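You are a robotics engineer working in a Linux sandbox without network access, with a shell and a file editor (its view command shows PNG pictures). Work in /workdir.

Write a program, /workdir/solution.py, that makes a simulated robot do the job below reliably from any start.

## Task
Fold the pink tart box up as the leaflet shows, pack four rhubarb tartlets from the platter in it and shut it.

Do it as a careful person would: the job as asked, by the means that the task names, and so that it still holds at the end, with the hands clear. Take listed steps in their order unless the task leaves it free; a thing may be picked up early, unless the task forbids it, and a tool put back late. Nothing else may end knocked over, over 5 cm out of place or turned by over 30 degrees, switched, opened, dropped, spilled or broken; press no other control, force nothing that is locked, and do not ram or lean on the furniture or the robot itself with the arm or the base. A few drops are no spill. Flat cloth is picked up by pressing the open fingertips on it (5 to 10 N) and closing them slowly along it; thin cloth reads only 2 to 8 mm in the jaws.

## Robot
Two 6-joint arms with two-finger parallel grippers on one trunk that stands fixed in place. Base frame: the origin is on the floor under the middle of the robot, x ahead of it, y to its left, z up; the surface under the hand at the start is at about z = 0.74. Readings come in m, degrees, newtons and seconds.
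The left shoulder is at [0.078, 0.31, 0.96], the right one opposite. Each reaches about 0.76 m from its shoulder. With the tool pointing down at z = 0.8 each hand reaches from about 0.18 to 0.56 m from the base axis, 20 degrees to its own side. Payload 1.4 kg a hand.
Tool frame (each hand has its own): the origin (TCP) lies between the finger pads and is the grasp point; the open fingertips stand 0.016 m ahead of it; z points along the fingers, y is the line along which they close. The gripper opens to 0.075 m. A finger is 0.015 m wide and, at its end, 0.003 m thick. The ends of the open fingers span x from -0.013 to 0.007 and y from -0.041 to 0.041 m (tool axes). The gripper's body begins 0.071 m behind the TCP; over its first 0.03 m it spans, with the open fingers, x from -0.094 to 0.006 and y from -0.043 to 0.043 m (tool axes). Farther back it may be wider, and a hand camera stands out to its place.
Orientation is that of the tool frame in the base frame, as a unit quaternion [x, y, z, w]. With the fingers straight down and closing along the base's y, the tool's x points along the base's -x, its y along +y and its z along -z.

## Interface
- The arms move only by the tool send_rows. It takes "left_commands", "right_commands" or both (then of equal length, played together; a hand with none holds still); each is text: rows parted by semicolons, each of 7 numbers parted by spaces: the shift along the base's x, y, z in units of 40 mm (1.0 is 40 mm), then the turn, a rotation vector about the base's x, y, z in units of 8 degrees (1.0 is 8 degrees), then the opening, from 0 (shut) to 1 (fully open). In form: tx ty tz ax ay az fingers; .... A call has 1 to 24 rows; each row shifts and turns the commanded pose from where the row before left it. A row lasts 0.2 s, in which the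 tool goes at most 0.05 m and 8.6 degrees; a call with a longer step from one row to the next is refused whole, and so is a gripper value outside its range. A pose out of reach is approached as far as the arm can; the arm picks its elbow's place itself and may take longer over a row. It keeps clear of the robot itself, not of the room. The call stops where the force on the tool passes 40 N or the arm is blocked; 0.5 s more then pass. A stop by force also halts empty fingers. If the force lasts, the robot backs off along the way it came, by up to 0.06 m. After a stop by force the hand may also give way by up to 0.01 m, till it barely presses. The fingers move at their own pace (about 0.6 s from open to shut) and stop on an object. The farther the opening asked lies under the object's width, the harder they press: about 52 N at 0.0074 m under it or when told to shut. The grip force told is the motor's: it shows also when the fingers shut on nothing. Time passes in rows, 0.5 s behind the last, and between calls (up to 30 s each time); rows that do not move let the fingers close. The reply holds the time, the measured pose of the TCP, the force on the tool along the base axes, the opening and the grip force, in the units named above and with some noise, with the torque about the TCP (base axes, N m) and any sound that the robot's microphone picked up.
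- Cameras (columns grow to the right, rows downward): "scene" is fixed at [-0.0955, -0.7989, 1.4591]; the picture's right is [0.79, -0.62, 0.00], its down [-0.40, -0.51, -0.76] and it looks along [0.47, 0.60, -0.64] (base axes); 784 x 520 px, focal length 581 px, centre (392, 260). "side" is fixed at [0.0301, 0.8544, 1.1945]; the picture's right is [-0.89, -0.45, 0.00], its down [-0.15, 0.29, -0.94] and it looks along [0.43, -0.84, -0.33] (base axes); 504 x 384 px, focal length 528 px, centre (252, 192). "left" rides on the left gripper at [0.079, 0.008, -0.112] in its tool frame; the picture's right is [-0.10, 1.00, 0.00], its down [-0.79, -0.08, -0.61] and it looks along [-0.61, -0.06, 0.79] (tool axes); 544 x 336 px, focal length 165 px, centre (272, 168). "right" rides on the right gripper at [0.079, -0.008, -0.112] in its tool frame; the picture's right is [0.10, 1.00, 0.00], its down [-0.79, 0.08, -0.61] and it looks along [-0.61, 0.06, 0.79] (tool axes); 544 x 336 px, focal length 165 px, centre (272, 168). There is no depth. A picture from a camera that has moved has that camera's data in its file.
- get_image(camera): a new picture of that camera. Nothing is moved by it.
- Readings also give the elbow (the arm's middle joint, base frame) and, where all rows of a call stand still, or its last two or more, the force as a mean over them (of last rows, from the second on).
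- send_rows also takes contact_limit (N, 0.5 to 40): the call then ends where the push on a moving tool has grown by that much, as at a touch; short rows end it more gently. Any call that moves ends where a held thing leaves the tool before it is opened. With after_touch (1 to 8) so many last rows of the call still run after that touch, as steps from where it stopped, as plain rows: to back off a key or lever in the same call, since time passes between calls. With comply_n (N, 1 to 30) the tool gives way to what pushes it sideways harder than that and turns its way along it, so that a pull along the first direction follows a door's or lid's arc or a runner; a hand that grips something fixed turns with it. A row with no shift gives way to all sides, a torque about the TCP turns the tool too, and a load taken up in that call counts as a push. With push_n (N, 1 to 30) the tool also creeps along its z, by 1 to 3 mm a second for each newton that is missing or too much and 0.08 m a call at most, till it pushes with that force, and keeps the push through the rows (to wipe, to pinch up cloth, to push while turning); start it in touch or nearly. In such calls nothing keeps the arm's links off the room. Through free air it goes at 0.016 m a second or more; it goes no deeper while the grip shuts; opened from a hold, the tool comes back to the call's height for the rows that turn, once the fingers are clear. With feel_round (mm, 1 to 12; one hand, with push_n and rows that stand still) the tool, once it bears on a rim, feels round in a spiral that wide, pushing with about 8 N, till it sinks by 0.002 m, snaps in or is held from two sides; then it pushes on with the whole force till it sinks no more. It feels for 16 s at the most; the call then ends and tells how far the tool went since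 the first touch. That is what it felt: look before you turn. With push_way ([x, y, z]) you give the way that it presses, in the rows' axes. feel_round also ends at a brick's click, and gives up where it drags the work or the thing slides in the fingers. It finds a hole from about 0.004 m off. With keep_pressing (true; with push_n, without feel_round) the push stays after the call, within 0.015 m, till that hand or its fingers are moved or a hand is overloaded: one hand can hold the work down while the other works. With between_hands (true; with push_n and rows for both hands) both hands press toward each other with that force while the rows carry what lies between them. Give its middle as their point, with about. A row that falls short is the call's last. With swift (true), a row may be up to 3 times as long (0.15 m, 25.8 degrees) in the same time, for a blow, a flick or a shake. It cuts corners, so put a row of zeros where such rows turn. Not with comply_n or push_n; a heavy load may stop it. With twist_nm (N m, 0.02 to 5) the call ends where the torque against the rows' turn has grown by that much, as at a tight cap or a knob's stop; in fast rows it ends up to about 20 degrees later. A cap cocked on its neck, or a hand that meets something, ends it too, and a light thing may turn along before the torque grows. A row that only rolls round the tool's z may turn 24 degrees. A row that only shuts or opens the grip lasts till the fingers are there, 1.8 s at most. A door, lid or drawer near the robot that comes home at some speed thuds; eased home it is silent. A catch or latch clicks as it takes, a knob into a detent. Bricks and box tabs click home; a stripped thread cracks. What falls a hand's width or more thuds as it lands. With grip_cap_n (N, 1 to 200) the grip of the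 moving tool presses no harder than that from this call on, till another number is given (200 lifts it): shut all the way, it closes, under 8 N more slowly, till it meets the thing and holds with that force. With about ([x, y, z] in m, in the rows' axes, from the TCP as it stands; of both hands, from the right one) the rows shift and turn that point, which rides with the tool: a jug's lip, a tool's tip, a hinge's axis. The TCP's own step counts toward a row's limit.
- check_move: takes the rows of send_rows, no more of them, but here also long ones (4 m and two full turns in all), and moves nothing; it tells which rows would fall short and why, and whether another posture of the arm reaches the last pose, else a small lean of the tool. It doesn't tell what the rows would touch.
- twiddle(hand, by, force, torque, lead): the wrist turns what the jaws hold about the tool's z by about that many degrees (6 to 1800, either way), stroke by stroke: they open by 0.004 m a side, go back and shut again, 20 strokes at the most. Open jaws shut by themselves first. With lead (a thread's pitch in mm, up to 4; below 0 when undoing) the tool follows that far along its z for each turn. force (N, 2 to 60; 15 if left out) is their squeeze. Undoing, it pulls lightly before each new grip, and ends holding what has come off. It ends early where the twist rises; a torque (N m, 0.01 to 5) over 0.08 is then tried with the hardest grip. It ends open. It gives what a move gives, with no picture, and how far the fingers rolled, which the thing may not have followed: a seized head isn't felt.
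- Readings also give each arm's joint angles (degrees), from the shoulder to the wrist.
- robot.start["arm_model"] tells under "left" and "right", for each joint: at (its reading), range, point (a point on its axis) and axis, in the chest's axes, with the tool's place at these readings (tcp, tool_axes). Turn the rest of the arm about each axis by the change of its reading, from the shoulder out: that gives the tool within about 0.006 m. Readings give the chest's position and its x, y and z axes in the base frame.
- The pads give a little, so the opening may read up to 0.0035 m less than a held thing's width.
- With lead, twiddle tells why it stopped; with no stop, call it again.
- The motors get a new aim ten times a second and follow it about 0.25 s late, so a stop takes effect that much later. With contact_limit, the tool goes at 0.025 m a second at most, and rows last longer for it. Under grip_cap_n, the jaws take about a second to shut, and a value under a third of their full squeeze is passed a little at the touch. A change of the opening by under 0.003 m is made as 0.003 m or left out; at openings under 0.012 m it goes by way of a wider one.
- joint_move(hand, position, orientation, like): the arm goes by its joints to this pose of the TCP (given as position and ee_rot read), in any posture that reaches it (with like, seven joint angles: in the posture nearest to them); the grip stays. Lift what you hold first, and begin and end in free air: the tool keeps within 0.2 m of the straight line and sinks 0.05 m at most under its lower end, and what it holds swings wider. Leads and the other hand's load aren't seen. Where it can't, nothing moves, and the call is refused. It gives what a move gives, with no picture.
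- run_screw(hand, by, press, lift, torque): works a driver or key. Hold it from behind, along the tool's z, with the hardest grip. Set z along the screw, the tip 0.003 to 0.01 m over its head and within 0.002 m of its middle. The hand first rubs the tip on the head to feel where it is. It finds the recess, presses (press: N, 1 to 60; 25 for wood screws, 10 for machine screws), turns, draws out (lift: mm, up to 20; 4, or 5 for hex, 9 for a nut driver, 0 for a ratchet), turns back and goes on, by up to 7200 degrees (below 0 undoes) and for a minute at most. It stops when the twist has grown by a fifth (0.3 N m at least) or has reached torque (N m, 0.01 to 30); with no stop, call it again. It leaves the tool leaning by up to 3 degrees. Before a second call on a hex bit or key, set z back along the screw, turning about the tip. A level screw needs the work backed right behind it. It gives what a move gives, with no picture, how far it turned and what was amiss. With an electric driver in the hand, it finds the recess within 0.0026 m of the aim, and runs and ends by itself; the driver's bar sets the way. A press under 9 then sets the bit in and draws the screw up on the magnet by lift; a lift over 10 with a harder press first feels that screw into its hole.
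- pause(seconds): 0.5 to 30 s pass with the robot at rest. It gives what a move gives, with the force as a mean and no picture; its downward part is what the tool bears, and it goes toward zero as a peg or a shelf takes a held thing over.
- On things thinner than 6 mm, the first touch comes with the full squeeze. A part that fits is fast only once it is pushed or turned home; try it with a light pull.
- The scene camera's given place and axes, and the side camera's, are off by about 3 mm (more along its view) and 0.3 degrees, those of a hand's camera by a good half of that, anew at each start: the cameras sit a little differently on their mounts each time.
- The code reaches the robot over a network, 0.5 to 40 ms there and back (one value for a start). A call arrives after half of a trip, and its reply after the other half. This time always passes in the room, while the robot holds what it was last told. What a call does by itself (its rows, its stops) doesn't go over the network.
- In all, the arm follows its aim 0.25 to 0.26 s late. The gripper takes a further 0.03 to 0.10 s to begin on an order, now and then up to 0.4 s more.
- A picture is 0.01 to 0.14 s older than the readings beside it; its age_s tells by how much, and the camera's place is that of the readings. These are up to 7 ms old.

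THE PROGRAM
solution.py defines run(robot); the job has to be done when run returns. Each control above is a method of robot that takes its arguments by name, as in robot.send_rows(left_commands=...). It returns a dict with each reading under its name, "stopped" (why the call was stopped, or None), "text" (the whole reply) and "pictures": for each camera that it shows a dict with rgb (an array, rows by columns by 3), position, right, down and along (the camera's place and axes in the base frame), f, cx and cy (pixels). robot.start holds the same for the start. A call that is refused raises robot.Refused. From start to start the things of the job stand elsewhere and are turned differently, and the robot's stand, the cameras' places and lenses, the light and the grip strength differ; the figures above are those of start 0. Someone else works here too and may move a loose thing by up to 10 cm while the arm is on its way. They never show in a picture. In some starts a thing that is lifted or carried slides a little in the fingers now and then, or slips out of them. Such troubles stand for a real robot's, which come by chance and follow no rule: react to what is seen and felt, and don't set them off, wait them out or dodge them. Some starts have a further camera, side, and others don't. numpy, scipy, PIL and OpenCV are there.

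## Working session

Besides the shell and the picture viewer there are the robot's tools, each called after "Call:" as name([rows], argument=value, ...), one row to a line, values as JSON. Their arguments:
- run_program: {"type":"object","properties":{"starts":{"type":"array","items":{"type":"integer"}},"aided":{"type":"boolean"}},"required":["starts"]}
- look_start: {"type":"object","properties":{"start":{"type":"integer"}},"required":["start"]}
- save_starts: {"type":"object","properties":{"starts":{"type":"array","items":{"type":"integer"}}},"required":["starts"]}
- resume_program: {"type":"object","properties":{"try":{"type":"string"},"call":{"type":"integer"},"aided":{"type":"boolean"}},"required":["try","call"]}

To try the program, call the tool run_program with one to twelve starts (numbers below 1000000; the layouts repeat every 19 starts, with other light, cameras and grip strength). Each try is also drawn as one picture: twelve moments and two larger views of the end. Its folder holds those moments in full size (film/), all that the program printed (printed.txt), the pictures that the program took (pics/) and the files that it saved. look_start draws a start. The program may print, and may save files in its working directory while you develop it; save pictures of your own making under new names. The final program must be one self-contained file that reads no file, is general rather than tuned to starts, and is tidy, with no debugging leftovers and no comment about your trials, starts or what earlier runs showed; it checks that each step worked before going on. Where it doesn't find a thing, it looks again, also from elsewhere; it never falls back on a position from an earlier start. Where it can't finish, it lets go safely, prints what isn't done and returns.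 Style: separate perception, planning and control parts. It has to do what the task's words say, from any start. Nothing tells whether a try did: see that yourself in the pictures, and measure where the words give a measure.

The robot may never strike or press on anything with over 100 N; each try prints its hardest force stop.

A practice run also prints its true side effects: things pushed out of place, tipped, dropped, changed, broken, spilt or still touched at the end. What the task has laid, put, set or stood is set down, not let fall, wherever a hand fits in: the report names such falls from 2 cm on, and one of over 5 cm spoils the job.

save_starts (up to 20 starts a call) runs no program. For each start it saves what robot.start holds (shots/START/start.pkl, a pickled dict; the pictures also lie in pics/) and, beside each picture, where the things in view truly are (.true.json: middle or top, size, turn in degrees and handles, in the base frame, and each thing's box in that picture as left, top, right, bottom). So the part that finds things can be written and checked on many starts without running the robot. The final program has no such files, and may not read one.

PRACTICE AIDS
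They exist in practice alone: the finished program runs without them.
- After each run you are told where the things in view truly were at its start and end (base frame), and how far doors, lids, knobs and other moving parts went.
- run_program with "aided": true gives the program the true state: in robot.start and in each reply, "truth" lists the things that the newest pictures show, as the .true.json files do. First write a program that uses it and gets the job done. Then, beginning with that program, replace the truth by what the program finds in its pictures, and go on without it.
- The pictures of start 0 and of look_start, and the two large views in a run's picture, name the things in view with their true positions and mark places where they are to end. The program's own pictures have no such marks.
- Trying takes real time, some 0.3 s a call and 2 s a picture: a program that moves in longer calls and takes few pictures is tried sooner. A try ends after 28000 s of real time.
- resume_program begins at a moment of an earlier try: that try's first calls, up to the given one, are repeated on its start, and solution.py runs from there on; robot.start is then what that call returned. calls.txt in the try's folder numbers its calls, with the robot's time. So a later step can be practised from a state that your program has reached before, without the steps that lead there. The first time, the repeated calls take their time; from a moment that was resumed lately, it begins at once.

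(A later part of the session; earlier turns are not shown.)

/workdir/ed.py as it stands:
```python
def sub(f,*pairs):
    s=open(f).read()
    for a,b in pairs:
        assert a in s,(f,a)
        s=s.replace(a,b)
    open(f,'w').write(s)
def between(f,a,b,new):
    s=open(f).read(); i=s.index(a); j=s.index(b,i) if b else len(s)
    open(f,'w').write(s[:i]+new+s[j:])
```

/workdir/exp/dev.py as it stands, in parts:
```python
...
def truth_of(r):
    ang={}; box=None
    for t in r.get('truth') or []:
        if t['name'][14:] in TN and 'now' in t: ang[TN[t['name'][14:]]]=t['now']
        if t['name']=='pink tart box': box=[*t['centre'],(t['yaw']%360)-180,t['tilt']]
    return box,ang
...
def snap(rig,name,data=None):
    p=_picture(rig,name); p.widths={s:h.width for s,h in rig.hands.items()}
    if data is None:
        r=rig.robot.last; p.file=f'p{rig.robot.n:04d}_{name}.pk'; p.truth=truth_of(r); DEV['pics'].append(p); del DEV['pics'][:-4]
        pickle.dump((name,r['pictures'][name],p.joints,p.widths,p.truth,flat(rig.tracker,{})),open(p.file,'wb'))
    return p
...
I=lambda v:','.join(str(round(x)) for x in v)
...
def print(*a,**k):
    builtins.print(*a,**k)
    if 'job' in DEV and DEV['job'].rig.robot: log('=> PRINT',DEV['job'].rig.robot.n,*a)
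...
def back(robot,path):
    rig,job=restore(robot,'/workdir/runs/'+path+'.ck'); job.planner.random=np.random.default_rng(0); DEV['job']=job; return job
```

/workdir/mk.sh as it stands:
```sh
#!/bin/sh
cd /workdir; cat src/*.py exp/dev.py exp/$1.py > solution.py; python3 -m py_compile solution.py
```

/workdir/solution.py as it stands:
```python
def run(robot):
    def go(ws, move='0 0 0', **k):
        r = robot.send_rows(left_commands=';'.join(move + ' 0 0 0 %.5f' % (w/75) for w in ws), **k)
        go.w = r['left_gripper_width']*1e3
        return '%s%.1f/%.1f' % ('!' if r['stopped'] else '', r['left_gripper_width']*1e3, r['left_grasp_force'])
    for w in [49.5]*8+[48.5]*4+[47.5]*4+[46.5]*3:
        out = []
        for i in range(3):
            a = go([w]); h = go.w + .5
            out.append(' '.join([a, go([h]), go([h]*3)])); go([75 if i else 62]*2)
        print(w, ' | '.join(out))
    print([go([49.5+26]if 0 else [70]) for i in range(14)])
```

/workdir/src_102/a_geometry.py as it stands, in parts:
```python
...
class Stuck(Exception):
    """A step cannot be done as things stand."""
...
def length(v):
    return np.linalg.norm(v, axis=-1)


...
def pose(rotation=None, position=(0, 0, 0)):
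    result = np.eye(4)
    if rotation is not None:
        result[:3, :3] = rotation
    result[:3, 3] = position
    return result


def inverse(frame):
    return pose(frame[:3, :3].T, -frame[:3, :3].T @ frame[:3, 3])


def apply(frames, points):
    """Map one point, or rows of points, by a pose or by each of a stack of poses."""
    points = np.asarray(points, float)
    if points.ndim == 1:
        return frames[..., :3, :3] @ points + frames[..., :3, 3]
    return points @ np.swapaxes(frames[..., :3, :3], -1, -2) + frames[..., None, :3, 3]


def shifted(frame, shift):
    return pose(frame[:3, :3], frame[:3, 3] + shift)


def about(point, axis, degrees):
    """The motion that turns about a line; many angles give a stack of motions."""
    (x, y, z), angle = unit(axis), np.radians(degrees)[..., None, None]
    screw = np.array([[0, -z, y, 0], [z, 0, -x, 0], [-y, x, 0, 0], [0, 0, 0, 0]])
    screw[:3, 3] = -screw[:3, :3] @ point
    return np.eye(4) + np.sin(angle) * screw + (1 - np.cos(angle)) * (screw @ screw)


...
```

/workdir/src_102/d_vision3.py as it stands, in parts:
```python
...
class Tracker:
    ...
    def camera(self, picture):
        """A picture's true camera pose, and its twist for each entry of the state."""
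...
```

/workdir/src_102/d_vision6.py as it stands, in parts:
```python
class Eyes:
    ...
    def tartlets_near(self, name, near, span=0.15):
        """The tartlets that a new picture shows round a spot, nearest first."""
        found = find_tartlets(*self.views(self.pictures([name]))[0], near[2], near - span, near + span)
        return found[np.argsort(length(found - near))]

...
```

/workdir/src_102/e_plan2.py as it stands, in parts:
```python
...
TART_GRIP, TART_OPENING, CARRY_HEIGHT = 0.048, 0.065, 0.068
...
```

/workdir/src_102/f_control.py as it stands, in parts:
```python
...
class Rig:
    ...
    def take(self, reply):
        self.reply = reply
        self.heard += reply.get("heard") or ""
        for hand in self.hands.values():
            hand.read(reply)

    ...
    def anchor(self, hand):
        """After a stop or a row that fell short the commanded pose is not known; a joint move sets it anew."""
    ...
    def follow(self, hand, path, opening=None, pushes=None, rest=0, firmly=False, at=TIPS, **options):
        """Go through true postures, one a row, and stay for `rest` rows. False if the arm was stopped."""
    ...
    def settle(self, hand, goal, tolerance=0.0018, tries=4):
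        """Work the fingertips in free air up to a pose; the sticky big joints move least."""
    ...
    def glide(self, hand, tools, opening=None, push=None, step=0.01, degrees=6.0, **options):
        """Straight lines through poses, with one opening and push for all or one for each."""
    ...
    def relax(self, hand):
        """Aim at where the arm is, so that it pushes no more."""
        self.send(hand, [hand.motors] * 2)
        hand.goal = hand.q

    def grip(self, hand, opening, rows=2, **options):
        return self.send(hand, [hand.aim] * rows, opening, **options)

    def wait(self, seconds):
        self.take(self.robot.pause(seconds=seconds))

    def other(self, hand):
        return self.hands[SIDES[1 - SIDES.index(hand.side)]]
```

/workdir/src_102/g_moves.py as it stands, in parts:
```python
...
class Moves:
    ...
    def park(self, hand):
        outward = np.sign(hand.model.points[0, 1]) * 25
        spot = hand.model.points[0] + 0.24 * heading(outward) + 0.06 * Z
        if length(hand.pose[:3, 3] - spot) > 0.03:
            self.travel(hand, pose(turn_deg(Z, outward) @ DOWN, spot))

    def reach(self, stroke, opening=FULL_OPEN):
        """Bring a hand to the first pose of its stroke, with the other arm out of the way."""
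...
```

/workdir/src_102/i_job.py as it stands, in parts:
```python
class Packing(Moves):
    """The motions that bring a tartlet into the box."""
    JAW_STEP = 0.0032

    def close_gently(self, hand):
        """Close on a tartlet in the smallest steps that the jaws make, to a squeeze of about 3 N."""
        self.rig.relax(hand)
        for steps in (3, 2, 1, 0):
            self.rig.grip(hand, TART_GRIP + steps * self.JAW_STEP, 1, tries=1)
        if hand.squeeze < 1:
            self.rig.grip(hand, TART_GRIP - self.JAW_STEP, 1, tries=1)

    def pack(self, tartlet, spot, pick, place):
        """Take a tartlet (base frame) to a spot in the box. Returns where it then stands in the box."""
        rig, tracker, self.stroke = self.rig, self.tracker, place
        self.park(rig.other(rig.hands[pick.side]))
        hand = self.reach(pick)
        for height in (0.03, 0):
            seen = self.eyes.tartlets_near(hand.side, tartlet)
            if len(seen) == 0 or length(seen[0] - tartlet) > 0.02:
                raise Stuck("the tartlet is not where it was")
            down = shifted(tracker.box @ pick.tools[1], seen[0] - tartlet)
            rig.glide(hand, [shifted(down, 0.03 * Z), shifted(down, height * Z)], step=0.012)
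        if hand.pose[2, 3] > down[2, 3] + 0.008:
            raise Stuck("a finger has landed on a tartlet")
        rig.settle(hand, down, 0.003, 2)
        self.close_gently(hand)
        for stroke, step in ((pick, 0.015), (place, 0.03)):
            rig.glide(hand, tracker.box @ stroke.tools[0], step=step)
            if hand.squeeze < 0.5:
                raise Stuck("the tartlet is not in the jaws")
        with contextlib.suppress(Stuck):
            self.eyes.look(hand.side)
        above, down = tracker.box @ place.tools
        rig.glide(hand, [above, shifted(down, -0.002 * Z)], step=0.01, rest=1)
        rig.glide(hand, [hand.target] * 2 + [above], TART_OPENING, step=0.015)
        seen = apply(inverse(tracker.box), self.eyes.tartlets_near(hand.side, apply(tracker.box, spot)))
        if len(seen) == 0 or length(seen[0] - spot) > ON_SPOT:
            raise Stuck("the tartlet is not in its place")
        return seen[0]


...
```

```bash
cd /workdir && cat > /tmp/p.py <<'EOF'
from ed import *
between('src/i_job.py','    JAW_STEP = 0.0032\n','        with contextlib.suppress(Stuck):\n','''
    def feels(self, hand, squeeze):
        """Whether the jaws press that hard; so small a force does not show in every reading."""
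        for _ in range(3):
            if hand.squeeze < squeeze:
                self.rig.wait(0.5)
        return hand.squeeze >= squeeze

    def lower_round(self, hand, tartlet, pick):
        """Lower the open jaws round a tartlet, steering by the hand's camera."""
        rig = self.rig
        for height in (0.03, 0):
            seen = self.eyes.tartlets_near(hand.side, tartlet)
            if len(seen) == 0 or length(seen[0] - tartlet) > 0.02:
                raise Stuck("the tartlet is not where it was")
            down = shifted(self.tracker.box @ pick.tools[1], seen[0] - tartlet)
            rig.glide(hand, [shifted(down, 0.03 * Z), shifted(down, height * Z)], step=0.012)
        if hand.pose[2, 3] > down[2, 3] + 0.008:
            seen = apply(inverse(hand.pose), self.eyes.tartlets_near(hand.side, tartlet))
            if len(seen) == 0 or abs(seen[0, 1]) > 0.006:
                raise Stuck("a finger has landed on a tartlet")
        for _ in range(3):
            rig.settle(hand, down, 0.003, 2)
            rig.relax(hand)
            if hand.lag(down) < 0.007:
                return
        raise Stuck("the jaws do not get down round the tartlet")

    def close_gently(self, hand):
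        """Close to a squeeze of about 3 N in one go, then aim at the width found, so that the jaws keep still."""
        rig = self.rig
        for width in TART_GRIPS:
            rig.grip(hand, width, 1, tries=1)
            rig.grip(hand, hand.width + 0.0005, 1, tries=1)
            if self.feels(hand, 0.9):
                return
            rig.grip(hand, TART_OPENING)
        raise Stuck("the jaws feel no tartlet")

    def pack(self, tartlet, spot, pick, place):
        """Take a tartlet (base frame) to a spot in the box. Returns where it then stands in the box."""
        rig, tracker, self.stroke = self.rig, self.tracker, place
        self.park(rig.other(rig.hands[pick.side]))
        hand = self.reach(pick)
        self.lower_round(hand, tartlet, pick)
        self.close_gently(hand)
        for stroke, step in ((pick, 0.015), (place, 0.03)):
            rig.glide(hand, tracker.box @ stroke.tools[0], step=step)
            if not self.feels(hand, 0.5):
                raise Stuck("the tartlet is not in the jaws")
''')
sub('src/i_job.py',('tries=8','tries=12'))
EOF
cat ed.py; grep -n "TART_GRIP" src/*.py; sed -n '/^TART_GRIP/,/^def lookout/p' src/e_plan2.py; grep -n "def tartlets_near" -A14 src/*.py
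```

```text
def sub(f,*pairs):
    s=open(f).read()
    for a,b in pairs:
        assert a in s,(f,a)
        s=s.replace(a,b)
    open(f,'w').write(s)
def between(f,a,b,new):
    s=open(f).read(); i=s.index(a); j=s.index(b,i) if b else len(s)
    open(f,'w').write(s[:i]+new+s[j:])
src/e_plan2.py:322:TART_GRIP, TART_OPENING, CARRY_HEIGHT = 0.048, 0.065, 0.068
src/i_job.py:9:            self.rig.grip(hand, TART_GRIP + steps * self.JAW_STEP, 1, tries=1)
src/i_job.py:11:            self.rig.grip(hand, TART_GRIP - self.JAW_STEP, 1, tries=1)
TART_GRIP, TART_OPENING, CARRY_HEIGHT = 0.048, 0.065, 0.068


def tart_step(angles, spot, others, opening, grasps):
    """Bring the pads to the rim of a tartlet on a spot (box frame), with some hands and leans."""
    strokes, frames = [], panel_frames(angles)
    for (side, lean), yaw in itertools.product(grasps, range(-180, 180, 15)):
        down = tool_at(leaning(yaw, lean), spot + 0.021 * Z, (-0.003, 0, 0.005))
        centres = gripper_centres(down, opening)
        room = np.minimum(box_distance(centres, frames, NAMES[1:]), tart_distance(centres, others))
        room = (room - GRIPPER[:, 3]).min()
        if room > 0.002:
            stroke = Stroke(side, lean / 100 - 60 * min(room, 0.008), kind="pick", yaw=yaw, lean=lean,
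                            grasp=(side, max(lean, 0)))
            strokes.append(stroke.through([shifted(down, (CARRY_HEIGHT - spot[2]) * Z), down], opening))
    return Step(angles, strokes)


def lookout_step(angles, spot, sides=SIDES):
src/d_vision6.py:92:    def tartlets_near(self, name, near, span=0.15):
src/d_vision6.py-93-        """The tartlets that a new picture shows round a spot, nearest first."""
src/d_vision6.py-94-        found = find_tartlets(*self.views(self.pictures([name]))[0], near[2], near - span, near + span)
src/d_vision6.py-95-        return found[np.argsort(length(found - near))]
src/d_vision6.py-96-
src/d_vision6.py-97-    def tartlets(self, pictures):
src/d_vision6.py-98-        """The tartlets outside the box on which at least two pictures agree, the best seen first."""
src/d_vision6.py-99-        seen = np.array([tartlet for view in self.views(pictures) for tartlet in find_tartlets(*view, TABLE + PLATTER)
src/d_vision6.py-100-                         if not in_box(self.tracker.box, tartlet)])
src/d_vision6.py-101-        found = []
src/d_vision6.py-102-        while len(seen):
src/d_vision6.py-103-            same = length(seen[:, None] - seen) < 0.018
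src/d_vision6.py-104-            group = same[same.sum(1).argmax()]
src/d_vision6.py-105-            if group.sum() < 2:
src/d_vision6.py-106-                break
```

```bash
cd /workdir && cat >> /tmp/p.py <<'EOF'
sub('src/e_plan2.py',('TART_GRIP, TART_OPENING, CARRY_HEIGHT = 0.048, 0.065, 0.068','TART_GRIPS, TART_OPENING, CARRY_HEIGHT = (0.049, 0.0465), 0.065, 0.068'))
EOF
PYTHONPATH=. python3 /tmp/p.py && sed -n 1,70p src/i_job.py; sed -n '/^== .* roll_in/,/^=> .* roll_in/p' runs/102_start206/trace.txt | cut -c1-130
```

```text
class Packing(Moves):
    """The motions that bring a tartlet into the box."""

    def feels(self, hand, squeeze):
        """Whether the jaws press that hard; so small a force does not show in every reading."""
        for _ in range(3):
            if hand.squeeze < squeeze:
                self.rig.wait(0.5)
        return hand.squeeze >= squeeze

    def lower_round(self, hand, tartlet, pick):
        """Lower the open jaws round a tartlet, steering by the hand's camera."""
        rig = self.rig
        for height in (0.03, 0):
            seen = self.eyes.tartlets_near(hand.side, tartlet)
            if len(seen) == 0 or length(seen[0] - tartlet) > 0.02:
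                raise Stuck("the tartlet is not where it was")
            down = shifted(self.tracker.box @ pick.tools[1], seen[0] - tartlet)
            rig.glide(hand, [shifted(down, 0.03 * Z), shifted(down, height * Z)], step=0.012)
        if hand.pose[2, 3] > down[2, 3] + 0.008:
            seen = apply(inverse(hand.pose), self.eyes.tartlets_near(hand.side, tartlet))
            if len(seen) == 0 or abs(seen[0, 1]) > 0.006:
                raise Stuck("a finger has landed on a tartlet")
        for _ in range(3):
            rig.settle(hand, down, 0.003, 2)
            rig.relax(hand)
            if hand.lag(down) < 0.007:
                return
        raise Stuck("the jaws do not get down round the tartlet")

    def close_gently(self, hand):
        """Close to a squeeze of about 3 N in one go, then aim at the width found, so that the jaws keep still."""
        rig = self.rig
        for width in TART_GRIPS:
            rig.grip(hand, width, 1, tries=1)
            rig.grip(hand, hand.width + 0.0005, 1, tries=1)
            if self.feels(hand, 0.9):
                return
            rig.grip(hand, TART_OPENING)
        raise Stuck("the jaws feel no tartlet")

    def pack(self, tartlet, spot, pick, place):
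        """Take a tartlet (base frame) to a spot in the box. Returns where it then stands in the box."""
        rig, tracker, self.stroke = self.rig, self.tracker, place
        self.park(rig.other(rig.hands[pick.side]))
        hand = self.reach(pick)
        self.lower_round(hand, tartlet, pick)
        self.close_gently(hand)
        for stroke, step in ((pick, 0.015), (place, 0.03)):
            rig.glide(hand, tracker.box @ stroke.tools[0], step=step)
            if not self.feels(hand, 0.5):
                raise Stuck("the tartlet is not in the jaws")
        with contextlib.suppress(Stuck):
            self.eyes.look(hand.side)
        above, down = tracker.box @ place.tools
        rig.glide(hand, [above, shifted(down, -0.002 * Z)], step=0.01, rest=1)
        rig.glide(hand, [hand.target] * 2 + [above], TART_OPENING, step=0.015)
        seen = apply(inverse(tracker.box), self.eyes.tartlets_near(hand.side, apply(tracker.box, spot)))
        if len(seen) == 0 or length(seen[0] - spot) > ON_SPOT:
            raise Stuck("the tartlet is not in its place")
        return seen[0]


# =====================================================================================
# The job
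# =====================================================================================

class Unfinished(Exception):
    """A step has failed in all its tries."""

== 303 roll_in front l0.2 373,-123,12
304 travel l -35,158,98 d1,-1,-2 w74.7 F0,-1,2 g0 b1,-2,0 
305 LOOK le 72 e3,-4,0 FF87-9 
306 roll_in l -36,109,49 d-1,2,-1 w74.7 F-2,2,2 g0 b2,-5,0 
306 roll_in l -36,109,49 d0,0,0 w74.7 F-2,2,2 g0 b2,-5,0 
307 swing l -33,68,69 d3,-3,2 w74.7 F-3,4,1 g1 b2,-5,0 fr=84 FF=89 
308 roll_in l -32,68,67 d1,-2,1 w74.7 F0,3,2 g0 b2,-5,0 
309 roll_in l -32,75,59 d3,-7,5 w42.9 F0,2,2 g1 b2,-5,0 fr=89 
310 roll_in l -33,75,45 d2,-6,-1 w37.0 F-3,3,2 g0 b2,-5,0 top=5 in=76 
311 roll_in l -32,73,39 d3,-6,-3 w30.7 F-2,3,3 g2 b2,-5,0 top=8 in=100 
312 roll_in l -31,72,37 d4,-6,4 w30.7 F-4,5,5 g1 b2,-5,0 in=106 fr=90 
313 roll_in l -30,75,22 d6,-6,8 w21.8 F-3,7,9 g4 b2,-5,0 in=136 top=12 
314 roll_in l -29,78,21 d6,-9,16 w14.1 F0,4,14 g25 b2,-5,0 top=28 in=134 NF=91 
315 roll_in l -29,80,21 d6,-7,16 w10.7 F2,3,17 g59 b2,-5,0 top=39 in=131 
316 seat l -32,78,14 d5,-10,-1 w15.2 F-2,4,6 g6 b2,-5,0 in=129 top=37 
317 let_off r 0,-89,41 d0,1,1 w74.4 F1,-1,9 g0 b2,-5,0 
318 let_off r 1,-90,114 d1,0,-1 w74.7 F0,0,-2 g0 b1,-5,0 
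319 seat l -34,79,14 d3,-9,-1 w8.5 F-1,2,6 g40 b2,-7,1 tilt2 in=125 top=53 bk=-2 
320 seat l -34,79,12 d0,0,-2 w11.8 F3,0,5 g1 b1,-5,1 in=115 top=60 N=88 bk=-0 
321 seat l -35,79,9 d0,0,-3 w11.8 F-4,4,7 g0 b2,-6,1 in=108 top=71 
322 seat l -36,79,9 d-1,0,0 w11.8 F-4,4,6 g0 b2,-7,2 in=105 top=74 
323 seat l -37,79,9 d-1,0,0 w11.8 F-2,4,6 g0 b2,-7,2 in=102 top=77 
   ! 324 heard click, click
324 seat l -36,78,9 d0,0,1 w11.8 F2,2,7 g0 b2,-7,2 in=100 top=80 
325 seat l -36,79,9 d1,1,0 w11.8 F0,0,7 g0 b2,-7,2 
326 roll_in l -35,79,11 d1,0,2 w31.8 F2,-1,1 g0 b3,-15,2 
327 roll_in l -28,89,68 d-2,1,-4 w31.8 F0,0,-1 g0 b-2,-2,2 
328 LOOK le 84 e3,-1,0 top80+6 in99-6 
=> 328 roll_in front l0.2 b3,-2,0 top=80 in=99 fr=90 NF=90 FF=90 N=89 F=89
```

```bash
cd /workdir && for d in runs/095_* runs/102_*; do echo -n "${d#runs/} "; grep '^== .* roll_in' $d/trace.txt | tail -1 | cut -d' ' -f5-| tr '\n' ' '; sed -n '/^== .* roll_in/,/^=> .* roll_in/p' $d/trace.txt | grep -E " seat |click" | sed -E 's/.*click.*/CLICK/; s/.* F-?[0-9]+,-?[0-9]+,(-?[0-9]+) .*top=([0-9]+).*/\2/; s/.* seat .*/./' | tr '\n' ' '; echo; done
```

```text
095_start205 l0.1 395,-103,11 47 56 CLICK 86 89 . 
095_start206 l0.1 340,-62,-19 42 56 CLICK 83 89 . 
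095_start212 l0.2 398,-206,17 50 57 CLICK 82 89 . 
095_start213 l0.2 414,-208,18 47 56 CLICK 81 87 . 
095_start214 l0.2 325,-238,11 47 57 CLICK 82 86 88 
095_start217 l0.2 358,-227,17 44 57 CLICK 83 87 . 
095_start60 l0.1 376,-203,17 49 57 70 CLICK 81 84 87 
095_start67 l0.2 397,-218,18 45 57 CLICK 82 86 . 
102_start206 l0.2 373,-123,12 37 53 60 71 74 77 CLICK 80 . 
102_start212 l0.2 392,-185,12 47 56 CLICK 81 88 . 
102_start215 l0.2 417,-164,23 46 57 65 70 CLICK 82 87 . 
102_start216 l0.2 408,-190,17 45 57 65 CLICK 82 86 . 
102_start218 l0.2 373,-204,16 46 56 CLICK 80 86 88 
102_start219 l0.2 381,-202,17 49 56 CLICK 82 85 90 
102_start41 l0.1 426,-170,23 43 56 CLICK 81 88 . 
102_start47 l0.2 378,-205,17 51 57 CLICK 82 89 . 
102_start56 l0.2 388,-208,12 46 57 CLICK 81 88 . 
102_start58 l0.1 336,-221,18 43 56 CLICK 82 87 . 
102_start60 l0.2 398,-189,11 45 57 CLICK 82 88 . 
102_start67 l0.2 383,-192,12 45 56 73 CLICK 83 89 . 
```

```bash
cd /workdir && for d in runs/102_start{212,215,41,67} runs/095_start60; do echo "${d#runs/} "; sed -n '/^== .* roll_in/,/^=> .* roll_in/p' $d/trace.txt | grep -E -B2 -A1 " seat " | grep -v let_off | cut -c1-110; done; grep -n "def roll_step" -A32 src/e_plan2.py; grep -n "PALM" src/*.py | head -4
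```

```text
102_start212 
249 roll_in l 30,79,12 d-5,-8,4 w13.2 F0,2,12 g10 b1,-6,-2 in=127 top=44 NF=90 
250 roll_in l 30,81,11 d-5,-6,2 w8.4 F2,0,13 g53 b1,-6,-2 in=124 top=55 
251 seat l 34,80,15 d-3,-9,0 w17.4 F0,-2,12 g2 b1,-6,-2 in=119 top=47 F=92 
254 seat l 34,82,16 d-2,-6,0 w8.4 F0,1,10 g49 b2,-7,-2 in=123 top=56 
   ! 255 heard click, click
255 seat l 35,79,15 d1,-3,0 w12.4 F0,1,1 g0 b-1,-9,-3 in=98 top=81 F=89 N=89 
256 seat l 35,77,14 d0,-3,-2 w12.2 F0,1,8 g1 b1,-11,-2 in=92 top=88 NB=92 
257 seat l 34,75,14 d-1,-2,0 w12.2 F-1,2,12 g1 b-1,-13,-2 
258 roll_in l 33,69,15 d-1,-6,1 w31.9 F0,3,4 g0 b-2,-9,-3 
102_start215 
484 roll_in l 30,75,14 d-5,-12,6 w14.0 F-3,2,10 g11 b6,-11,-2 in=129 FF=90 top=39 NF=90 
485 roll_in l 30,77,13 d-5,-9,5 w8.6 F1,-1,12 g44 b6,-11,-2 in=124 top=54 
486 seat l 34,76,14 d-3,-12,-1 w16.0 F0,-2,10 g2 b6,-11,-2 top=46 
489 seat l 35,80,15 d-2,-8,-1 w8.2 F0,0,8 g50 b8,-10,-1 tilt2 top=57 bk=-2 
490 seat l 35,77,14 d0,-3,-1 w12.1 F-3,2,7 g2 b7,-11,-2 in=110 top=65 
491 seat l 34,75,12 d-1,-3,-1 w12.5 F-1,0,11 g0 b6,-14,-2 top=70 
   ! 492 heard click, click
492 seat l 33,72,11 d-1,-2,-1 w12.1 F0,0,12 g0 b6,-16,-2 in=97 top=82 
493 seat l 32,71,11 d0,-1,0 w12.1 F-1,0,10 g0 b5,-17,-3 in=93 top=87 
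494 seat l 33,71,12 d0,0,0 w12.5 F1,0,12 g0 b5,-17,-3 
495 roll_in l 32,63,14 d0,-8,2 w32.4 F0,-1,4 g0 b4,-16,-3 bk=0 
102_start41 
252 roll_in l 28,79,13 d-2,-8,9 w15.6 F0,1,15 g24 b-5,-5,0 in=133 top=31 
253 roll_in l 28,82,12 d-2,-5,7 w9.4 F0,2,11 g40 b-5,-5,0 in=126 top=51 
254 seat l 33,80,12 d-4,-8,-4 w16.4 F0,0,13 g2 b-5,-5,0 top=43 
257 seat l 33,83,13 d-4,-5,-3 w8.3 F1,-1,10 g54 b-5,-6,0 top=56 
   ! 258 heard click, click
258 seat l 33,81,11 d0,-2,-1 w12.2 F-1,2,6 g0 b-6,-7,-1 FF=90 in=98 top=81 
259 seat l 34,78,11 d0,-3,-1 w12.5 F-2,4,8 g0 b-7,-9,-2 in=92 top=88 
260 seat l 34,76,11 d0,-2,0 w12.5 F-3,4,8 g0 b-7,-11,-2 
261 roll_in l 35,71,12 d1,-6,1 w32.5 F-2,1,1 g0 b-7,-7,-2 
102_start67 
266 roll_in l 29,75,14 d-6,-12,6 w13.8 F-1,1,14 g10 b4,-10,-2 FF=90 in=129 top=39 FB=102 NF=90 
267 roll_in l 29,77,12 d-6,-10,4 w8.6 F0,2,10 g42 b4,-10,-2 in=124 top=54 
268 seat l 32,77,11 d-5,-11,-4 w15.9 F1,-2,9 g2 b4,-10,-3 top=45 
271 seat l 33,81,12 d-4,-7,-3 w8.3 F0,-3,10 g56 b7,-11,-1 tilt2 top=56 bk=-2 
272 seat l 31,78,11 d-1,-2,-1 w12.2 F-1,1,5 g0 b6,-11,-2 in=106 top=73 
   ! 273 heard click, click
273 seat l 30,75,9 d-1,-3,-1 w12.2 F1,-1,13 g0 b5,-13,-2 in=97 top=83 bk=-0 
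274 seat l 29,74,9 d-1,-2,0 w12.2 F1,-2,11 g0 b4,-14,-3 in=91 top=89 
275 seat l 29,73,9 d-1,-1,0 w12.2 F0,-2,12 g0 b4,-15,-3 
276 roll_in l 29,64,12 d0,-9,3 w32.0 F1,0,3 g0 b4,-15,-3 tilt2 bk=-2 
095_start60 
251 roll_in l 27,77,6 d-3,-10,-4 w13.6 F1,0,13 g12 b-2,-5,-2 in=128 top=44 
252 roll_in l 27,79,5 d-3,-8,-5 w8.6 F2,0,6 g51 b-2,-5,-2 in=124 top=55 
253 seat l 32,80,12 d-4,-9,-3 w14.3 F2,-2,10 g2 b-2,-5,-2 in=122 top=49 
256 seat l 34,82,15 d-2,-6,0 w8.1 F0,-2,8 g52 b-1,-6,-1 tilt2 top=57 
257 seat l 31,79,12 d-3,-3,-3 w12.1 F-2,1,6 g0 b-4,-9,-3 tilt7 in=109 FF=90 top=70 N=88 
   ! 258 heard click, click
258 seat l 28,76,11 d-3,-2,-1 w12.1 F-1,0,12 g0 b-7,-11,-4 tilt7 in=99 top=81 
259 seat l 27,75,13 d-1,-2,2 w12.1 F-1,0,10 g0 b-10,-12,-5 tilt8 in=96 top=84 
260 seat l 26,74,14 d-1,-1,2 w12.3 F-1,2,11 g0 b-11,-12,-6 tilt9 in=93 top=87 
261 roll_in l 24,71,15 d-1,-3,1 w32.3 F-1,1,3 g0 b-5,-5,-4 tilt7 
197:def roll_step(angles):
198-    """Push the front wall upright, roll the inner wall in and press it home with the palm."""
199-    strokes = []
200-    for stroke in hinge_grips("front", (12, 20), (0.045, -0.045, 0.03, -0.03)):
201-        if stroke.rotation[0, 0] * stroke.hinge[0] < 0:
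202-            continue
203-        stroke.shove = np.array([outer_pose(stroke, tilt, FULL_OPEN, *at) for tilt, *at in FRONT_PUSH])
204-        tips = [((out, up), on_face(90, height)) for out, up, height in FRONT_ROLL]
205-        stroke.roll, stroke.widths = span_poses(stroke, tips)
206-        upright = upright_tool(stroke.rotation[:, 1])
207-        stroke.seat = np.array([
208-            tool_at(upright @ turn_deg(Y, lean), stroke.hinge - 0.0035 * Y + height * Z, (-0.011, 0, TIP))
209-            for lean, height in ((10, 0.012), (18, 0.012), (25, 0.012))])
210-        stroke.away = np.array([stroke.seat[1], backed(stroke.seat[0], 0.06)])
211-        stroke.touches += ["near front ear", "far front ear", "near", "far"]
212-        strokes.append(stroke.through([*stroke.shove, *stroke.roll, *stroke.seat, *stroke.away], 0.05))
213-    return Step(angles, strokes, straddle_strokes(angles))
214-
215-
216-# Degrees of the lid's way: at the first the back wall stands, at the second the hands change over.
217-LID_UP, LID_HANDED = 104, 150
218-
219-
220-def lid_angles(degrees):
221-    """The back wall rises first, then the lid goes over; 180 degrees is shut."""
222-    back = np.interp(degrees, (0, 25, LID_UP), (0, 25, 90))
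223-    return {"back": back, "lid": degrees - back}
224-
225-
226-def lid_frame(degrees):
227-    return panel_frames(lid_angles(degrees))["lid"]
228-
229-
src/b_arm.py:3:TIPS, PALM = TIP * Z, np.array([-0.09, 0, -0.066])
src/h_folds.py:143:        rig.glide(hand, box @ stroke.seat, 0.016, np.outer((0, 3, 8), -Z) - 2 * box[:3, 1], degrees=4, rest=1, at=PALM)
src/h_folds.py:151:            rig.follow(hand, [hand.q] * len(widths), widths, np.outer(pushes, -Z), at=PALM)
```

```bash
cd /workdir && for d in runs/09[0-5]_* runs/102_*; do [ -f $d/trace.txt ] || continue; x=$(grep " seat " $d/trace.txt | tail -1 | cut -d' ' -f3,4); [ -z "$x" ] && continue; echo -n "${d#runs/} $x  "; sed -n '/^== .* roll_in/,/^=> .* roll_in/p' $d/trace.txt | grep -E " seat |click" | sed -E 's/.*click.*/C/; s/.* F-?[0-9]+,-?[0-9]+,(-?[0-9]+) .*top=([0-9]+).*/\2/; s/.* seat .*/./' | tr '\n' ' '; echo; done | sed 's/_start/_/' | sort -k3 -t' ' -n | head -30
```

```text
095_206 l -49,83,9  42 56 C 83 89 . 
095_205 l -47,83,10  47 56 C 86 89 . 
102_206 l -36,79,9  37 53 60 71 74 77 C 80 . 
092_35 l -35,80,12  47 57 C 83 89 
091_34 l -32,71,26  46 57 54 . 57 53 47 
095_60 l 26,74,14  49 57 70 C 81 84 87 
091_48 l 27,78,13  47 56 75 C 86 90 
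093_69 l 27,78,13  49 57 C 81 89 
102_219 l 28,80,17  49 56 C 82 85 90 
102_67 l 29,73,9  45 56 73 C 83 89 . 
090_20 l 31,69,9  48 57 64 68 C 83 87 
091_41 l 31,72,8  22 17 25 21 . . . 25 28 37 45 54 . . 29 23 36 . 34 38 32 53 60 C 81 87 
092_39 l 31,76,10  50 57 76 C 85 88 
090_27 l 32,74,12  50 58 78 C 84 89 
090_28 l 32,71,14  49 56 65 69 . C 83 89 
092_46 l 32,75,11  50 57 74 C 86 88 
093_71 l 32,77,11  50 57 C 82 89 
102_60 l 32,75,11  45 57 C 82 88 . 
093_47 l 33,83,14  48 56 C 81 89 
093_58 l 33,82,10  46 56 65 C 81 87 
093_64 l 33,76,11  49 57 72 C 84 88 
102_215 l 33,71,12  46 57 65 70 C 82 87 . 
102_216 l 33,72,10  45 57 65 C 82 86 . 
102_218 l 33,75,11  46 56 C 80 86 88 
102_58 l 33,76,9  43 56 C 82 87 . 
090_21 l 34,73,11  45 56 63 C 81 86 
090_24 l 34,75,12  48 57 63 70 C 83 88 
091_30 l 34,74,10  43 56 62 C 80 85 
091_33 l 34,79,15  50 58 C 82 86 
091_37 l 34,76,12  43 56 C 84 88 
```

```bash
cd /workdir && cat > exp/e50.py <<'EOF'
def run(robot):
    job=back(robot,'102_start206/fold_front'); rig=job.rig; rig.take(robot.start); hand=rig.hands['left']; box=job.tracker.box
    rig.anchor(hand)
    def say(t):
        b,a=truth_of(rig.reply); T=inverse(box)@hand.pose
        print(t,I(apply(T,TIPS)*1e3),I(apply(T,PALM)*1e3),'F',I(rig.reply['left_ft_force']),rig.reply['left_ft_torque'],'w%.1f g%.0f'%(hand.width*1e3,hand.squeeze),{k:a.get(k) for k in('front','top','inner','near','far')},b[4], np.degrees(T[:3,1]).round(1))
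    say('start')
    for n in ('left','scene'): snap(rig,n)
    def press(force,widths):
        q=hand.q
        rig.follow(hand,[q]*len(widths),widths,np.outer([force/2]+[force]*(len(widths)-1),-Z),at=PALM); say('press')
        rig.follow(hand,[q]*2,widths[-1],np.outer([force/2,6],-Z),at=PALM); say('   off')
    press(30,[0.012]*5)
    press(30,[0.02]*5)
    def tilt(axis,deg):
        T=hand.pose; rig.glide(hand,about(apply(T,PALM),axis,deg)@T,push=-6*Z,at=PALM,rest=1); say('tilted')
    tilt(box[:3,0],4)
    press(30,[0.02]*5)
    tilt(box[:3,0],4)
    press(30,[0.024]*5)
EOF
./mk.sh e50
```

```text
(no output)
```

Call:
resume_program(try="102_start206", call=325, aided=true)

```text
start 206: the program ran to its end; ended at 616 s after 13 calls; force stops 0; side effects: pie box roll is still touched; picture: runs/105_start206/film.png
truly, at the start (base frame, m): pink tart box middle [0.365, -0.046, 0.741], turned -169.0 degrees; rhubarb tartlet middle [0.386, 0.232, 0.76], turned -79.0 degrees; pink tart box inside top [0.365, -0.047, 0.743], turned -169.0 degrees; rhubarb tartlet middle [0.37, 0.319, 0.76], turned -42.0 degrees; rhubarb tartlet middle [0.294, 0.215, 0.76], turned -5.0 degrees; rhubarb tartlet middle [0.278, 0.302, 0.76], turned 32.0 degrees; pink tart box right front ear middle [0.233, 0.049, 0.741], turned to -0.0 degrees (shut 90.0, open 0.0); platter middle [0.332, 0.267, 0.744], turned 101.0 degrees; pink tart box front wall middle [0.343, 0.069, 0.741], turned to -0.0 degrees (shut 90.0, open 0.0); pink tart box wall top middle [0.338, 0.097, 0.741], turned to -0.0 degrees (shut 90.0, open 0.0); pink tart box inner wall middle [0.333, 0.124, 0.741], turned to 0.0 degrees (shut 90.0, open 0.0); pink tart box right side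 middle [0.255, -0.066, 0.741], turned to 0.0 degrees (shut 90.0, open 0.0); pink tart box left front ear middle [0.453, 0.09, 0.741], turned to -0.0 degrees (shut 90.0, open 0.0); pink tart box left side middle [0.474, -0.025, 0.741], turned to 0.0 degrees (shut 90.0, open 0.0); pink tart box right back ear middle [0.276, -0.18, 0.741], turned to 0.0 degrees (shut 90.0, open 0.0); pink tart box back wall middle [0.386, -0.161, 0.741], turned to -0.0 degrees (shut 90.0, open 0.0)
truly, at the end (base frame, m): pink tart box middle [0.386, -0.134, 0.742], turned -166.0 degrees; rhubarb tartlet middle [0.386, 0.232, 0.76], turned -79.0 degrees; pink tart box inside top [0.387, -0.135, 0.743], turned -166.0 degrees; rhubarb tartlet middle [0.37, 0.319, 0.76], turned -42.0 degrees; rhubarb tartlet middle [0.294, 0.215, 0.76], turned -5.0 degrees; rhubarb tartlet middle [0.278, 0.302, 0.76], turned 32.0 degrees; pink tart box front wall middle [0.364, -0.044, 0.767], turned to 89.5 degrees (shut 90.0, open 0.0); pink tart box inner wall middle [0.366, -0.051, 0.768], turned to 98.5 degrees (shut 90.0, open 0.0); pink tart box right front ear middle [0.309, -0.061, 0.767], turned to 89.6 degrees (shut 90.0, open 0.0); pink tart box wall top middle [0.365, -0.048, 0.792], turned to 80.6 degrees (shut 90.0, open 0.0); pink tart box left front ear middle [0.421, -0.034, 0.767], turned to 89.9 degrees (shut 90.0, open 0.0); pink tart box right side middle [0.302, -0.154, 0.767], turned to 88.9 degrees (shut 90.0, open 0.0); pink tart box right back ear middle [0.35, -0.233, 0.767], turned to 91.1 degrees (shut 90.0, open 0.0); pink tart box left back ear middle [0.464, -0.204, 0.767], turned to 91.9 degrees (shut 90.0, open 0.0); pink tart box back wall middle [0.414, -0.247,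 0.742], turned to -0.2 degrees (shut 90.0, open 0.0); pink tart box left side middle [0.471, -0.113, 0.767], turned to 88.7 degrees (shut 90.0, open 0.0)
truly, parts that move: pink tart box right front ear turns from 90 (shut) to 0 (open) degrees: -0 at the start, -0.3 to 158.7 on the way, 89.6 at the end; pink tart box front wall turns from 90 (shut) to 0 (open) degrees: -0 at the start, -1.3 to 90.7 on the way, 89.5 at the end; pink tart box wall top turns from 90 (shut) to 0 (open) degrees: -0 at the start, -0 to 81.4 on the way, 80.6 at the end; pink tart box inner wall turns from 90 (shut) to 0 (open) degrees: 0 at the start, -0.2 to 136.3 on the way, 98.5 at the end; pink tart box right side turns from 90 (shut) to 0 (open) degrees: 0 at the start, 0 to 134.2 on the way, 88.9 at the end; pink tart box left front ear turns from 90 (shut) to 0 (open) degrees: -0 at the start, -0.3 to 129.6 on the way, 89.9 at the end; pink tart box left side turns from 90 (shut) to 0 (open) degrees: 0 at the start, 0 to 133.3 on the way, 88.7 at the end; pink tart box right back ear turns from 90 (shut) to 0 (open) degrees: 0 at the start, -0.2 to 158.2 on the way, 91.1 at the end
start -30,81,12 86,80,50 F 0,1,3 [0.03, -0.5, 0.15] w11.8 g0 {'front': 90.1, 'top': 80.9, 'inner': 98.6, 'near': 88.8, 'far': 88.8} 0 [ 0.5 57.3 -0.7]
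press -30,81,12 85,80,50 F -2,2,4 [0.08, -0.62, 0.12] w11.8 g0 {'front': 90.0, 'top': 80.7, 'inner': 98.6, 'near': 88.8, 'far': 88.7} 0 [ 0.6 57.3 -0.6]
   off -30,81,10 86,81,48 F -4,3,9 [0.05, -0.91, 0.14] w11.8 g0 {'front': 90.0, 'top': 80.5, 'inner': 98.6, 'near': 88.8, 'far': 88.7} 0 [ 0.3 57.3 -0.2]
press -30,81,12 85,80,49 F -2,2,4 [0.05, -0.58, 0.1] w20.0 g0 {'front': 89.6, 'top': 80.4, 'inner': 98.6, 'near': 88.8, 'far': 88.7} 0 [ 0.4 57.3 -0.1]
   off -31,81,10 85,81,47 F -3,3,13 [0.26, -1.31, 0.1] w20.0 g0 {'front': 89.6, 'top': 80.4, 'inner': 98.6, 'near': 88.8, 'far': 88.7} 0 [ 0.2 57.3 -0. ]
tilted -31,81,12 86,80,48 F -4,4,11 [-0.05, -1.27, 0.25] w19.6 g0 {'front': 89.6, 'top': 80.4, 'inner': 98.6, 'near': 88.8, 'far': 88.7} 0 [-0.3 57.2  3.6]
press -30,81,15 86,79,50 F -2,2,4 [0.04, -0.56, 0.17] w20.0 g0 {'front': 89.6, 'top': 80.4, 'inner': 98.6, 'near': 88.8, 'far': 88.6} 0 [-0.2 57.2  3.7]
   off -30,80,14 86,78,49 F 2,-1,10 [0.24, -1.23, 0.03] w20.0 g0 {'front': 89.6, 'top': 80.4, 'inner': 98.6, 'near': 88.8, 'far': 88.6} 0 [-0.3 57.2  3.6]
tilted -28,77,13 88,75,48 F -7,8,12 [-0.06, -1.53, 0.37] w19.6 g0 {'front': 89.7, 'top': 80.4, 'inner': 98.6, 'near': 88.8, 'far': 88.6} 2 [-1.1 56.9  6.8]
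press -24,74,10 92,72,48 F -3,3,1 [-0.01, -0.06, 0.0] w24.4 g0 {'front': 89.5, 'top': 80.6, 'inner': 98.5, 'near': 88.9, 'far': 88.7} 0 [-1.2 56.9  6.3]
   off -23,72,12 92,71,50 F 4,-1,8 [0.27, -0.76, 0.03] w24.4 g0 {'front': 89.5, 'top': 80.6, 'inner': 98.5, 'near': 88.9, 'far': 88.7} 0 [-1.2 57.   5.8]
```

```bash
cd /workdir && cat runs/105_start206/trace.txt | cut -c1-260; tail -14 runs/105_start206/calls.txt | cut -c1-300
```

```text
   T 329 rhub 386,232,760 tilt 0
   T 329 rhub 370,319,760 tilt 0
   T 329 rhub 294,215,760 tilt 0
   T 329 rhub 278,302,760 tilt 0
329 run l -26,81,11 d0,0,0 w11.8 F0,1,3 g0 b7,-7,0 fr=90 in=99 top=81 NF=90 FF=90 N=89 NB=91 FB=92 F=89 
=> PRINT 329 start -30,81,12 86,80,50 F 0,1,3 [0.03, -0.5, 0.15] w11.8 g0 {'front': 90.1, 'top': 80.9, 'inner': 98.6, 'near': 88.8, 'far': 88.8} 0 [ 0.5 57.3 -0.7]
   ! 332 stopped row 7 (left hand): the arm was blocked (hand on something outside); the commanded pose is now the measured one
332 press l -27,81,10 d0,0,0 w11.8 F-2,2,4 g0 b7,-7,0 FAIL
=> PRINT 332 press -30,81,12 85,80,50 F -2,2,4 [0.08, -0.62, 0.12] w11.8 g0 {'front': 90.0, 'top': 80.7, 'inner': 98.6, 'near': 88.8, 'far': 88.7} 0 [ 0.6 57.3 -0.6]
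333 press l -27,81,9 d-1,0,-2 w11.8 F-4,3,9 g0 b7,-7,0 
=> PRINT 333    off -30,81,10 86,81,48 F -4,3,9 [0.05, -0.91, 0.14] w11.8 g0 {'front': 90.0, 'top': 80.5, 'inner': 98.6, 'near': 88.8, 'far': 88.7} 0 [ 0.3 57.3 -0.2]
   ! 334 stopped row 6 (left hand): the arm was blocked (hand on something outside); the commanded pose is now the measured one
334 press l -27,81,10 d0,0,0 w20.0 F-2,2,4 g0 b7,-9,0 FAIL
=> PRINT 334 press -30,81,12 85,80,49 F -2,2,4 [0.05, -0.58, 0.1] w20.0 g0 {'front': 89.6, 'top': 80.4, 'inner': 98.6, 'near': 88.8, 'far': 88.7} 0 [ 0.4 57.3 -0.1]
335 press l -27,81,8 d0,0,-1 w20.0 F-3,3,13 g0 b7,-9,0 
=> PRINT 335    off -31,81,10 85,81,47 F -3,3,13 [0.26, -1.31, 0.1] w20.0 g0 {'front': 89.6, 'top': 80.4, 'inner': 98.6, 'near': 88.8, 'far': 88.7} 0 [ 0.2 57.3 -0. ]
336 tilt l -27,81,11 d0,-3,2 w19.6 F-4,4,11 g0 b7,-9,0 
=> PRINT 336 tilted -31,81,12 86,80,48 F -4,4,11 [-0.05, -1.27, 0.25] w19.6 g0 {'front': 89.6, 'top': 80.4, 'inner': 98.6, 'near': 88.8, 'far': 88.7} 0 [-0.3 57.2  3.6]
   ! 337 stopped row 6 (left hand): the arm was blocked (hand on something outside); the commanded pose is now the measured one
337 press l -27,81,13 d0,0,0 w20.0 F-2,2,4 g0 b7,-9,0 FAIL
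=> PRINT 337 press -30,81,15 86,79,50 F -2,2,4 [0.04, -0.56, 0.17] w20.0 g0 {'front': 89.6, 'top': 80.4, 'inner': 98.6, 'near': 88.8, 'far': 88.6} 0 [-0.2 57.2  3.7]
338 press l -27,80,12 d1,-1,1 w20.0 F2,-1,10 g0 b7,-9,0 
=> PRINT 338    off -30,80,14 86,78,49 F 2,-1,10 [0.24, -1.23, 0.03] w20.0 g0 {'front': 89.6, 'top': 80.4, 'inner': 98.6, 'near': 88.8, 'far': 88.6} 0 [-0.3 57.2  3.6]
339 tilt l -25,77,11 d2,-6,-1 w19.6 F-7,8,12 g0 b8,-12,0 tilt2 
=> PRINT 339 tilted -28,77,13 88,75,48 F -7,8,12 [-0.06, -1.53, 0.37] w19.6 g0 {'front': 89.7, 'top': 80.4, 'inner': 98.6, 'near': 88.8, 'far': 88.6} 2 [-1.1 56.9  6.8]
   ! 340 stopped row 6 (left hand): the arm was blocked (hand on something outside); the commanded pose is now the measured one
340 press l -21,74,9 d0,0,0 w24.4 F-3,3,1 g0 b15,-17,0 FAIL
=> PRINT 340 press -24,74,10 92,72,48 F -3,3,1 [-0.01, -0.06, 0.0] w24.4 g0 {'front': 89.5, 'top': 80.6, 'inner': 98.5, 'near': 88.9, 'far': 88.7} 0 [-1.2 56.9  6.3]
341 press l -20,72,11 d5,-5,-1 w24.4 F4,-1,8 g0 b15,-17,0 
=> PRINT 341    off -23,72,12 92,71,50 F 4,-1,8 [0.27, -0.76, 0.03] w24.4 g0 {'front': 89.5, 'top': 80.6, 'inner': 98.5, 'near': 88.9, 'far': 88.7} 0 [-1.2 57.   5.8]
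325 598.7 s send_rows
326 599.4 s joint_move
327 599.4 s get_image
328 599.5 s get_image
329 602.0 s send_rows
330 603.1 s send_rows
331 605.3 s send_rows
332 606.4 s send_rows
333 607.8 s send_rows
334 610.0 s send_rows
335 611.1 s send_rows
336 612.4 s send_rows
337 614.6 s send_rows
338 615.8 s send_rows
```

```bash
cd /workdir && grep -n "def hinge_grips" -A18 src/e_plan2.py; ls runs/105_start206/pics runs/105_start206/film; sed -n 1,30p src/b_arm.py; sed -n 1,45p src/c_box.py
```

```text
12:def hinge_grips(name, leans=(12, 24), places=(0, 0.025, -0.025)):
13-    """Tool rotations and hinge points from which a panel with a level hinge is worked."""
14-    panel = ROLL if name == "inner" else PANELS[name]
15-    return [Stroke(side, 0.3 * (lean / leans[-1]) ** 2 + 2 * abs(along),
16-                   [n for n in NAMES if name in lineage(n)] + lineage(name), name=name, panel=panel,
17-                   rotation=turn_deg(panel.outward, lean) @ upright_tool(flip * panel.outward),
18-                   hinge=panel.pivot + along * np.abs(panel.axis))
19-            for side, flip, lean, along in itertools.product(
20-                SIDES, (1, -1), [0, *leans, *np.negative(leans)], places)]
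21-
22-
23-def pinch_pose(stroke, tilt, width, inset):
24-    """The inner fingertip stands on the card, `inset` inside a panel's hinge."""
25-    panel = stroke.panel
26-    return tool_at(turn_deg(panel.axis, tilt) @ stroke.rotation,
27-                   stroke.hinge - inset * panel.outward + CARD / 2 * Z,
28-                   fingertip(stroke.rotation, width, -panel.outward))
29-
30-
runs/105_start206/film:
00_0s.png
01_29s.png
02_60s.png
03_82s.png
04_106s.png
05_143s.png
06_198s.png
07_251s.png
08_311s.png
09_395s.png
10_515s.png
11_616s.png

runs/105_start206/pics:
373_left.json
373_left.png
374_scene.json
374_scene.png
FULL_OPEN = 0.075
TIP = 0.016
TIPS, PALM = TIP * Z, np.array([-0.09, 0, -0.066])
PLATE_CENTRE, PLATE_HALF = np.array([0.035, 0, 0.835]), np.array([0.127, 0.425, 0.035])  # bears both arms


class Arm:
    """Kinematics of one arm, from the robot's own arm model. Angles are in radians."""
    JOINTS = [0, 1, 3, 4, 5, 6]
    SQUARE = np.radians([0, 0, 90, 90, 90, 0])
    STIFFNESS = np.array([80, 80, 80, 10, 10, 10.0])

    def __init__(self, model, chest):
        self.low, self.high = np.radians(model["range"])[self.JOINTS].T
        self.zero = np.radians(model["at"])[self.JOINTS]
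        self.points = apply(chest, model["point"])[self.JOINTS]
        self.axes = unit(np.array(model["axis"])[self.JOINTS] @ chest[:3, :3].T)
        axes = Rotation.from_matrix(np.array(model["tool_axes"]).T).as_matrix()
        self.tool = chest @ pose(axes, model["tcp"])
        self.stand = np.eye(4)
        self.tool, self.points, self.axes = self.chain(self.SQUARE)
        self.zero = self.SQUARE
        self.wrist = np.r_[self.points[5, :2], self.points[4, 2]]

    def displaced(self, motion, offsets):
        """This arm on a displaced stand, its joints off their readings by `offsets`."""
        arm = copy.copy(self)
        arm.stand = motion
        arm.low, arm.high = self.low + np.maximum(offsets, 0), self.high + np.minimum(offsets, 0)
        return arm
# The die-cut of the box. Box frame: origin in the middle of the floor panel, y toward the
# rolled front wall, z up. The "near" side is at -x, the "far" side at +x.
CARD = 0.003
WALL = 0.0505
SIDE_X, EAR_Y, END_Y = 0.0865, 0.0882, 0.0916
TOP_Y, INNER_Y, TAB_Y = 0.1418, 0.1487, 0.1965
WING_X, WING_EDGE, FLAP_Y, FLAP_EDGE = 0.0825, 0.1228, 0.3145, 0.3555


class Panel:
    """A stiff convex piece of the blank; a positive angle folds it up and inward."""

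    def __init__(self, parent, pivot, outward, outline):
        self.parent = parent
        self.pivot = np.array([*pivot, 0.0])
        self.outward = np.array([*outward, 0.0])
        self.axis = np.cross(self.outward, Z)
        outline = np.array(outline, float)
        if cv2.contourArea(outline.astype(np.float32), oriented=True) < 0:
            outline = outline[::-1]
        self.outline = np.c_[outline, np.zeros(len(outline))]
        self.edges = np.roll(self.outline, -1, 0) - self.outline
        self.normals = np.cross(unit(self.edges), Z)
        self.offsets = (self.normals * self.outline).sum(1)
        self.depth = ((self.outline - self.pivot) @ self.outward).max()

    def outside_by(self, points):
        return (points @ self.normals.T - self.offsets).max(-1)


def die_cut():
    def both(half):
        return half + [(-x, y) for x, y in reversed(half)]

    rim = SIDE_X + WALL
    panels = {
        "floor": Panel(None, (0, 0), (1, 0), both([(SIDE_X, -END_Y), (SIDE_X, END_Y)])),
        "front": Panel("floor", (0, END_Y), (0, 1), both([(SIDE_X, END_Y), (SIDE_X, TOP_Y)])),
        "top": Panel("front", (0, TOP_Y), (0, 1), both([(0.0833, TOP_Y), (0.0833, INNER_Y)])),
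        "inner": Panel("top", (0, INNER_Y), (0, 1), both([(0.0833, INNER_Y), (0.0818, TAB_Y)])),
        "back": Panel("floor", (0, -END_Y), (0, -1), both([(SIDE_X, -END_Y), (SIDE_X, -TOP_Y)])),
        "lid": Panel("back", (0, -TOP_Y), (0, -1), both([(WING_X, -TOP_Y), (WING_X, -FLAP_Y)])),
        "flap": Panel("lid", (0, -FLAP_Y), (0, -1), both([(0.0765, -FLAP_Y), (0.066, -FLAP_EDGE)])),
    }
    for name, s in (("near", -1), ("far", 1)):
```

```bash
cd /workdir && for d in runs/08[6-9]_* runs/09[0-5]_* runs/102_*; do [ -f $d/trace.txt ] || continue; x=$(grep " seat " $d/trace.txt | tail -1 | cut -d' ' -f3,4); [ -z "$x" ] && continue; echo -n "${d#runs/} $x  "; sed -n '/^== .* roll_in/,/^=> .* roll_in/p' $d/trace.txt | grep -E " seat |click" | sed -E 's/.*click.*/C/; s/.* F-?[0-9]+,-?[0-9]+,(-?[0-9]+) .*top=([0-9]+).*/\2/; s/.* seat .*/./' | tr '\n' ' '; echo; done | sed 's/_start/_/' | sort -k3 -t' ' -n | tail -16
cat > exp/e50.py <<'EOF'
def run(robot):
    job=back(robot,'102_start206/fold_front'); rig=job.rig; rig.take(robot.start); hand=rig.hands['left']; box=job.tracker.box
    rig.anchor(hand)
    def say(t):
        b,a=truth_of(rig.reply); T=inverse(box)@hand.pose
        print(t,I(apply(T,TIPS)*1e3),I(apply(T,PALM)*1e3),'F',I(rig.reply['left_ft_force']),'w%.1f g%.0f'%(hand.width*1e3,hand.squeeze),{k:a.get(k) for k in('front','top','inner')},b[4])
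    say('start')
    T=hand.pose
    rig.glide(hand,[shifted(T,.004*Z),shifted(T,.004*Z-.016*box[:3,0])],0.016,rest=1); say('moved')
    rig.glide(hand,shifted(T,-.016*box[:3,0]),0.016,-8*Z,rest=1,at=PALM); say('down')
    widths = [0] * 3 + [0.012, 0.012, 0.006] * 3 + [0.012] * 3
    for force in (28,31):
        pushes = [force / 2] + [force] * (len(widths) - 3) + [force / 2 + 3, 6]
        rig.follow(hand, [hand.q] * len(widths), widths, np.outer(pushes, -Z), at=PALM); say('press')
EOF
./mk.sh e50
```

```text
102_56 l 36,77,17  46 57 C 81 88 . 
087_14 l 37,86,17  48 56 C 80 
087_18 l 37,78,17  48 57 C 81 
087_3 l 37,76,12  46 57 72 C 84 
092_33 l 37,82,16  46 57 C 81 88 
092_40 l 37,79,13  48 57 C 83 88 
093_60 l 37,74,13  44 56 62 C 80 84 
095_213 l 37,75,13  47 56 C 81 87 . 
091_45 l 38,75,11  45 56 61 C 80 85 
091_55 l 38,74,14  50 57 C 81 87 
090_31 l 45,77,11  46 56 C 82 89 
093_57 l 49,77,12  46 56 C 81 87 
087_5 l 50,81,11  50 57 C 81 
093_74 l 50,78,13  48 57 C 81 89 
095_214 l 50,76,14  47 57 C 82 86 88 
092_43 l 52,75,15  48 56 C 81 88 
```

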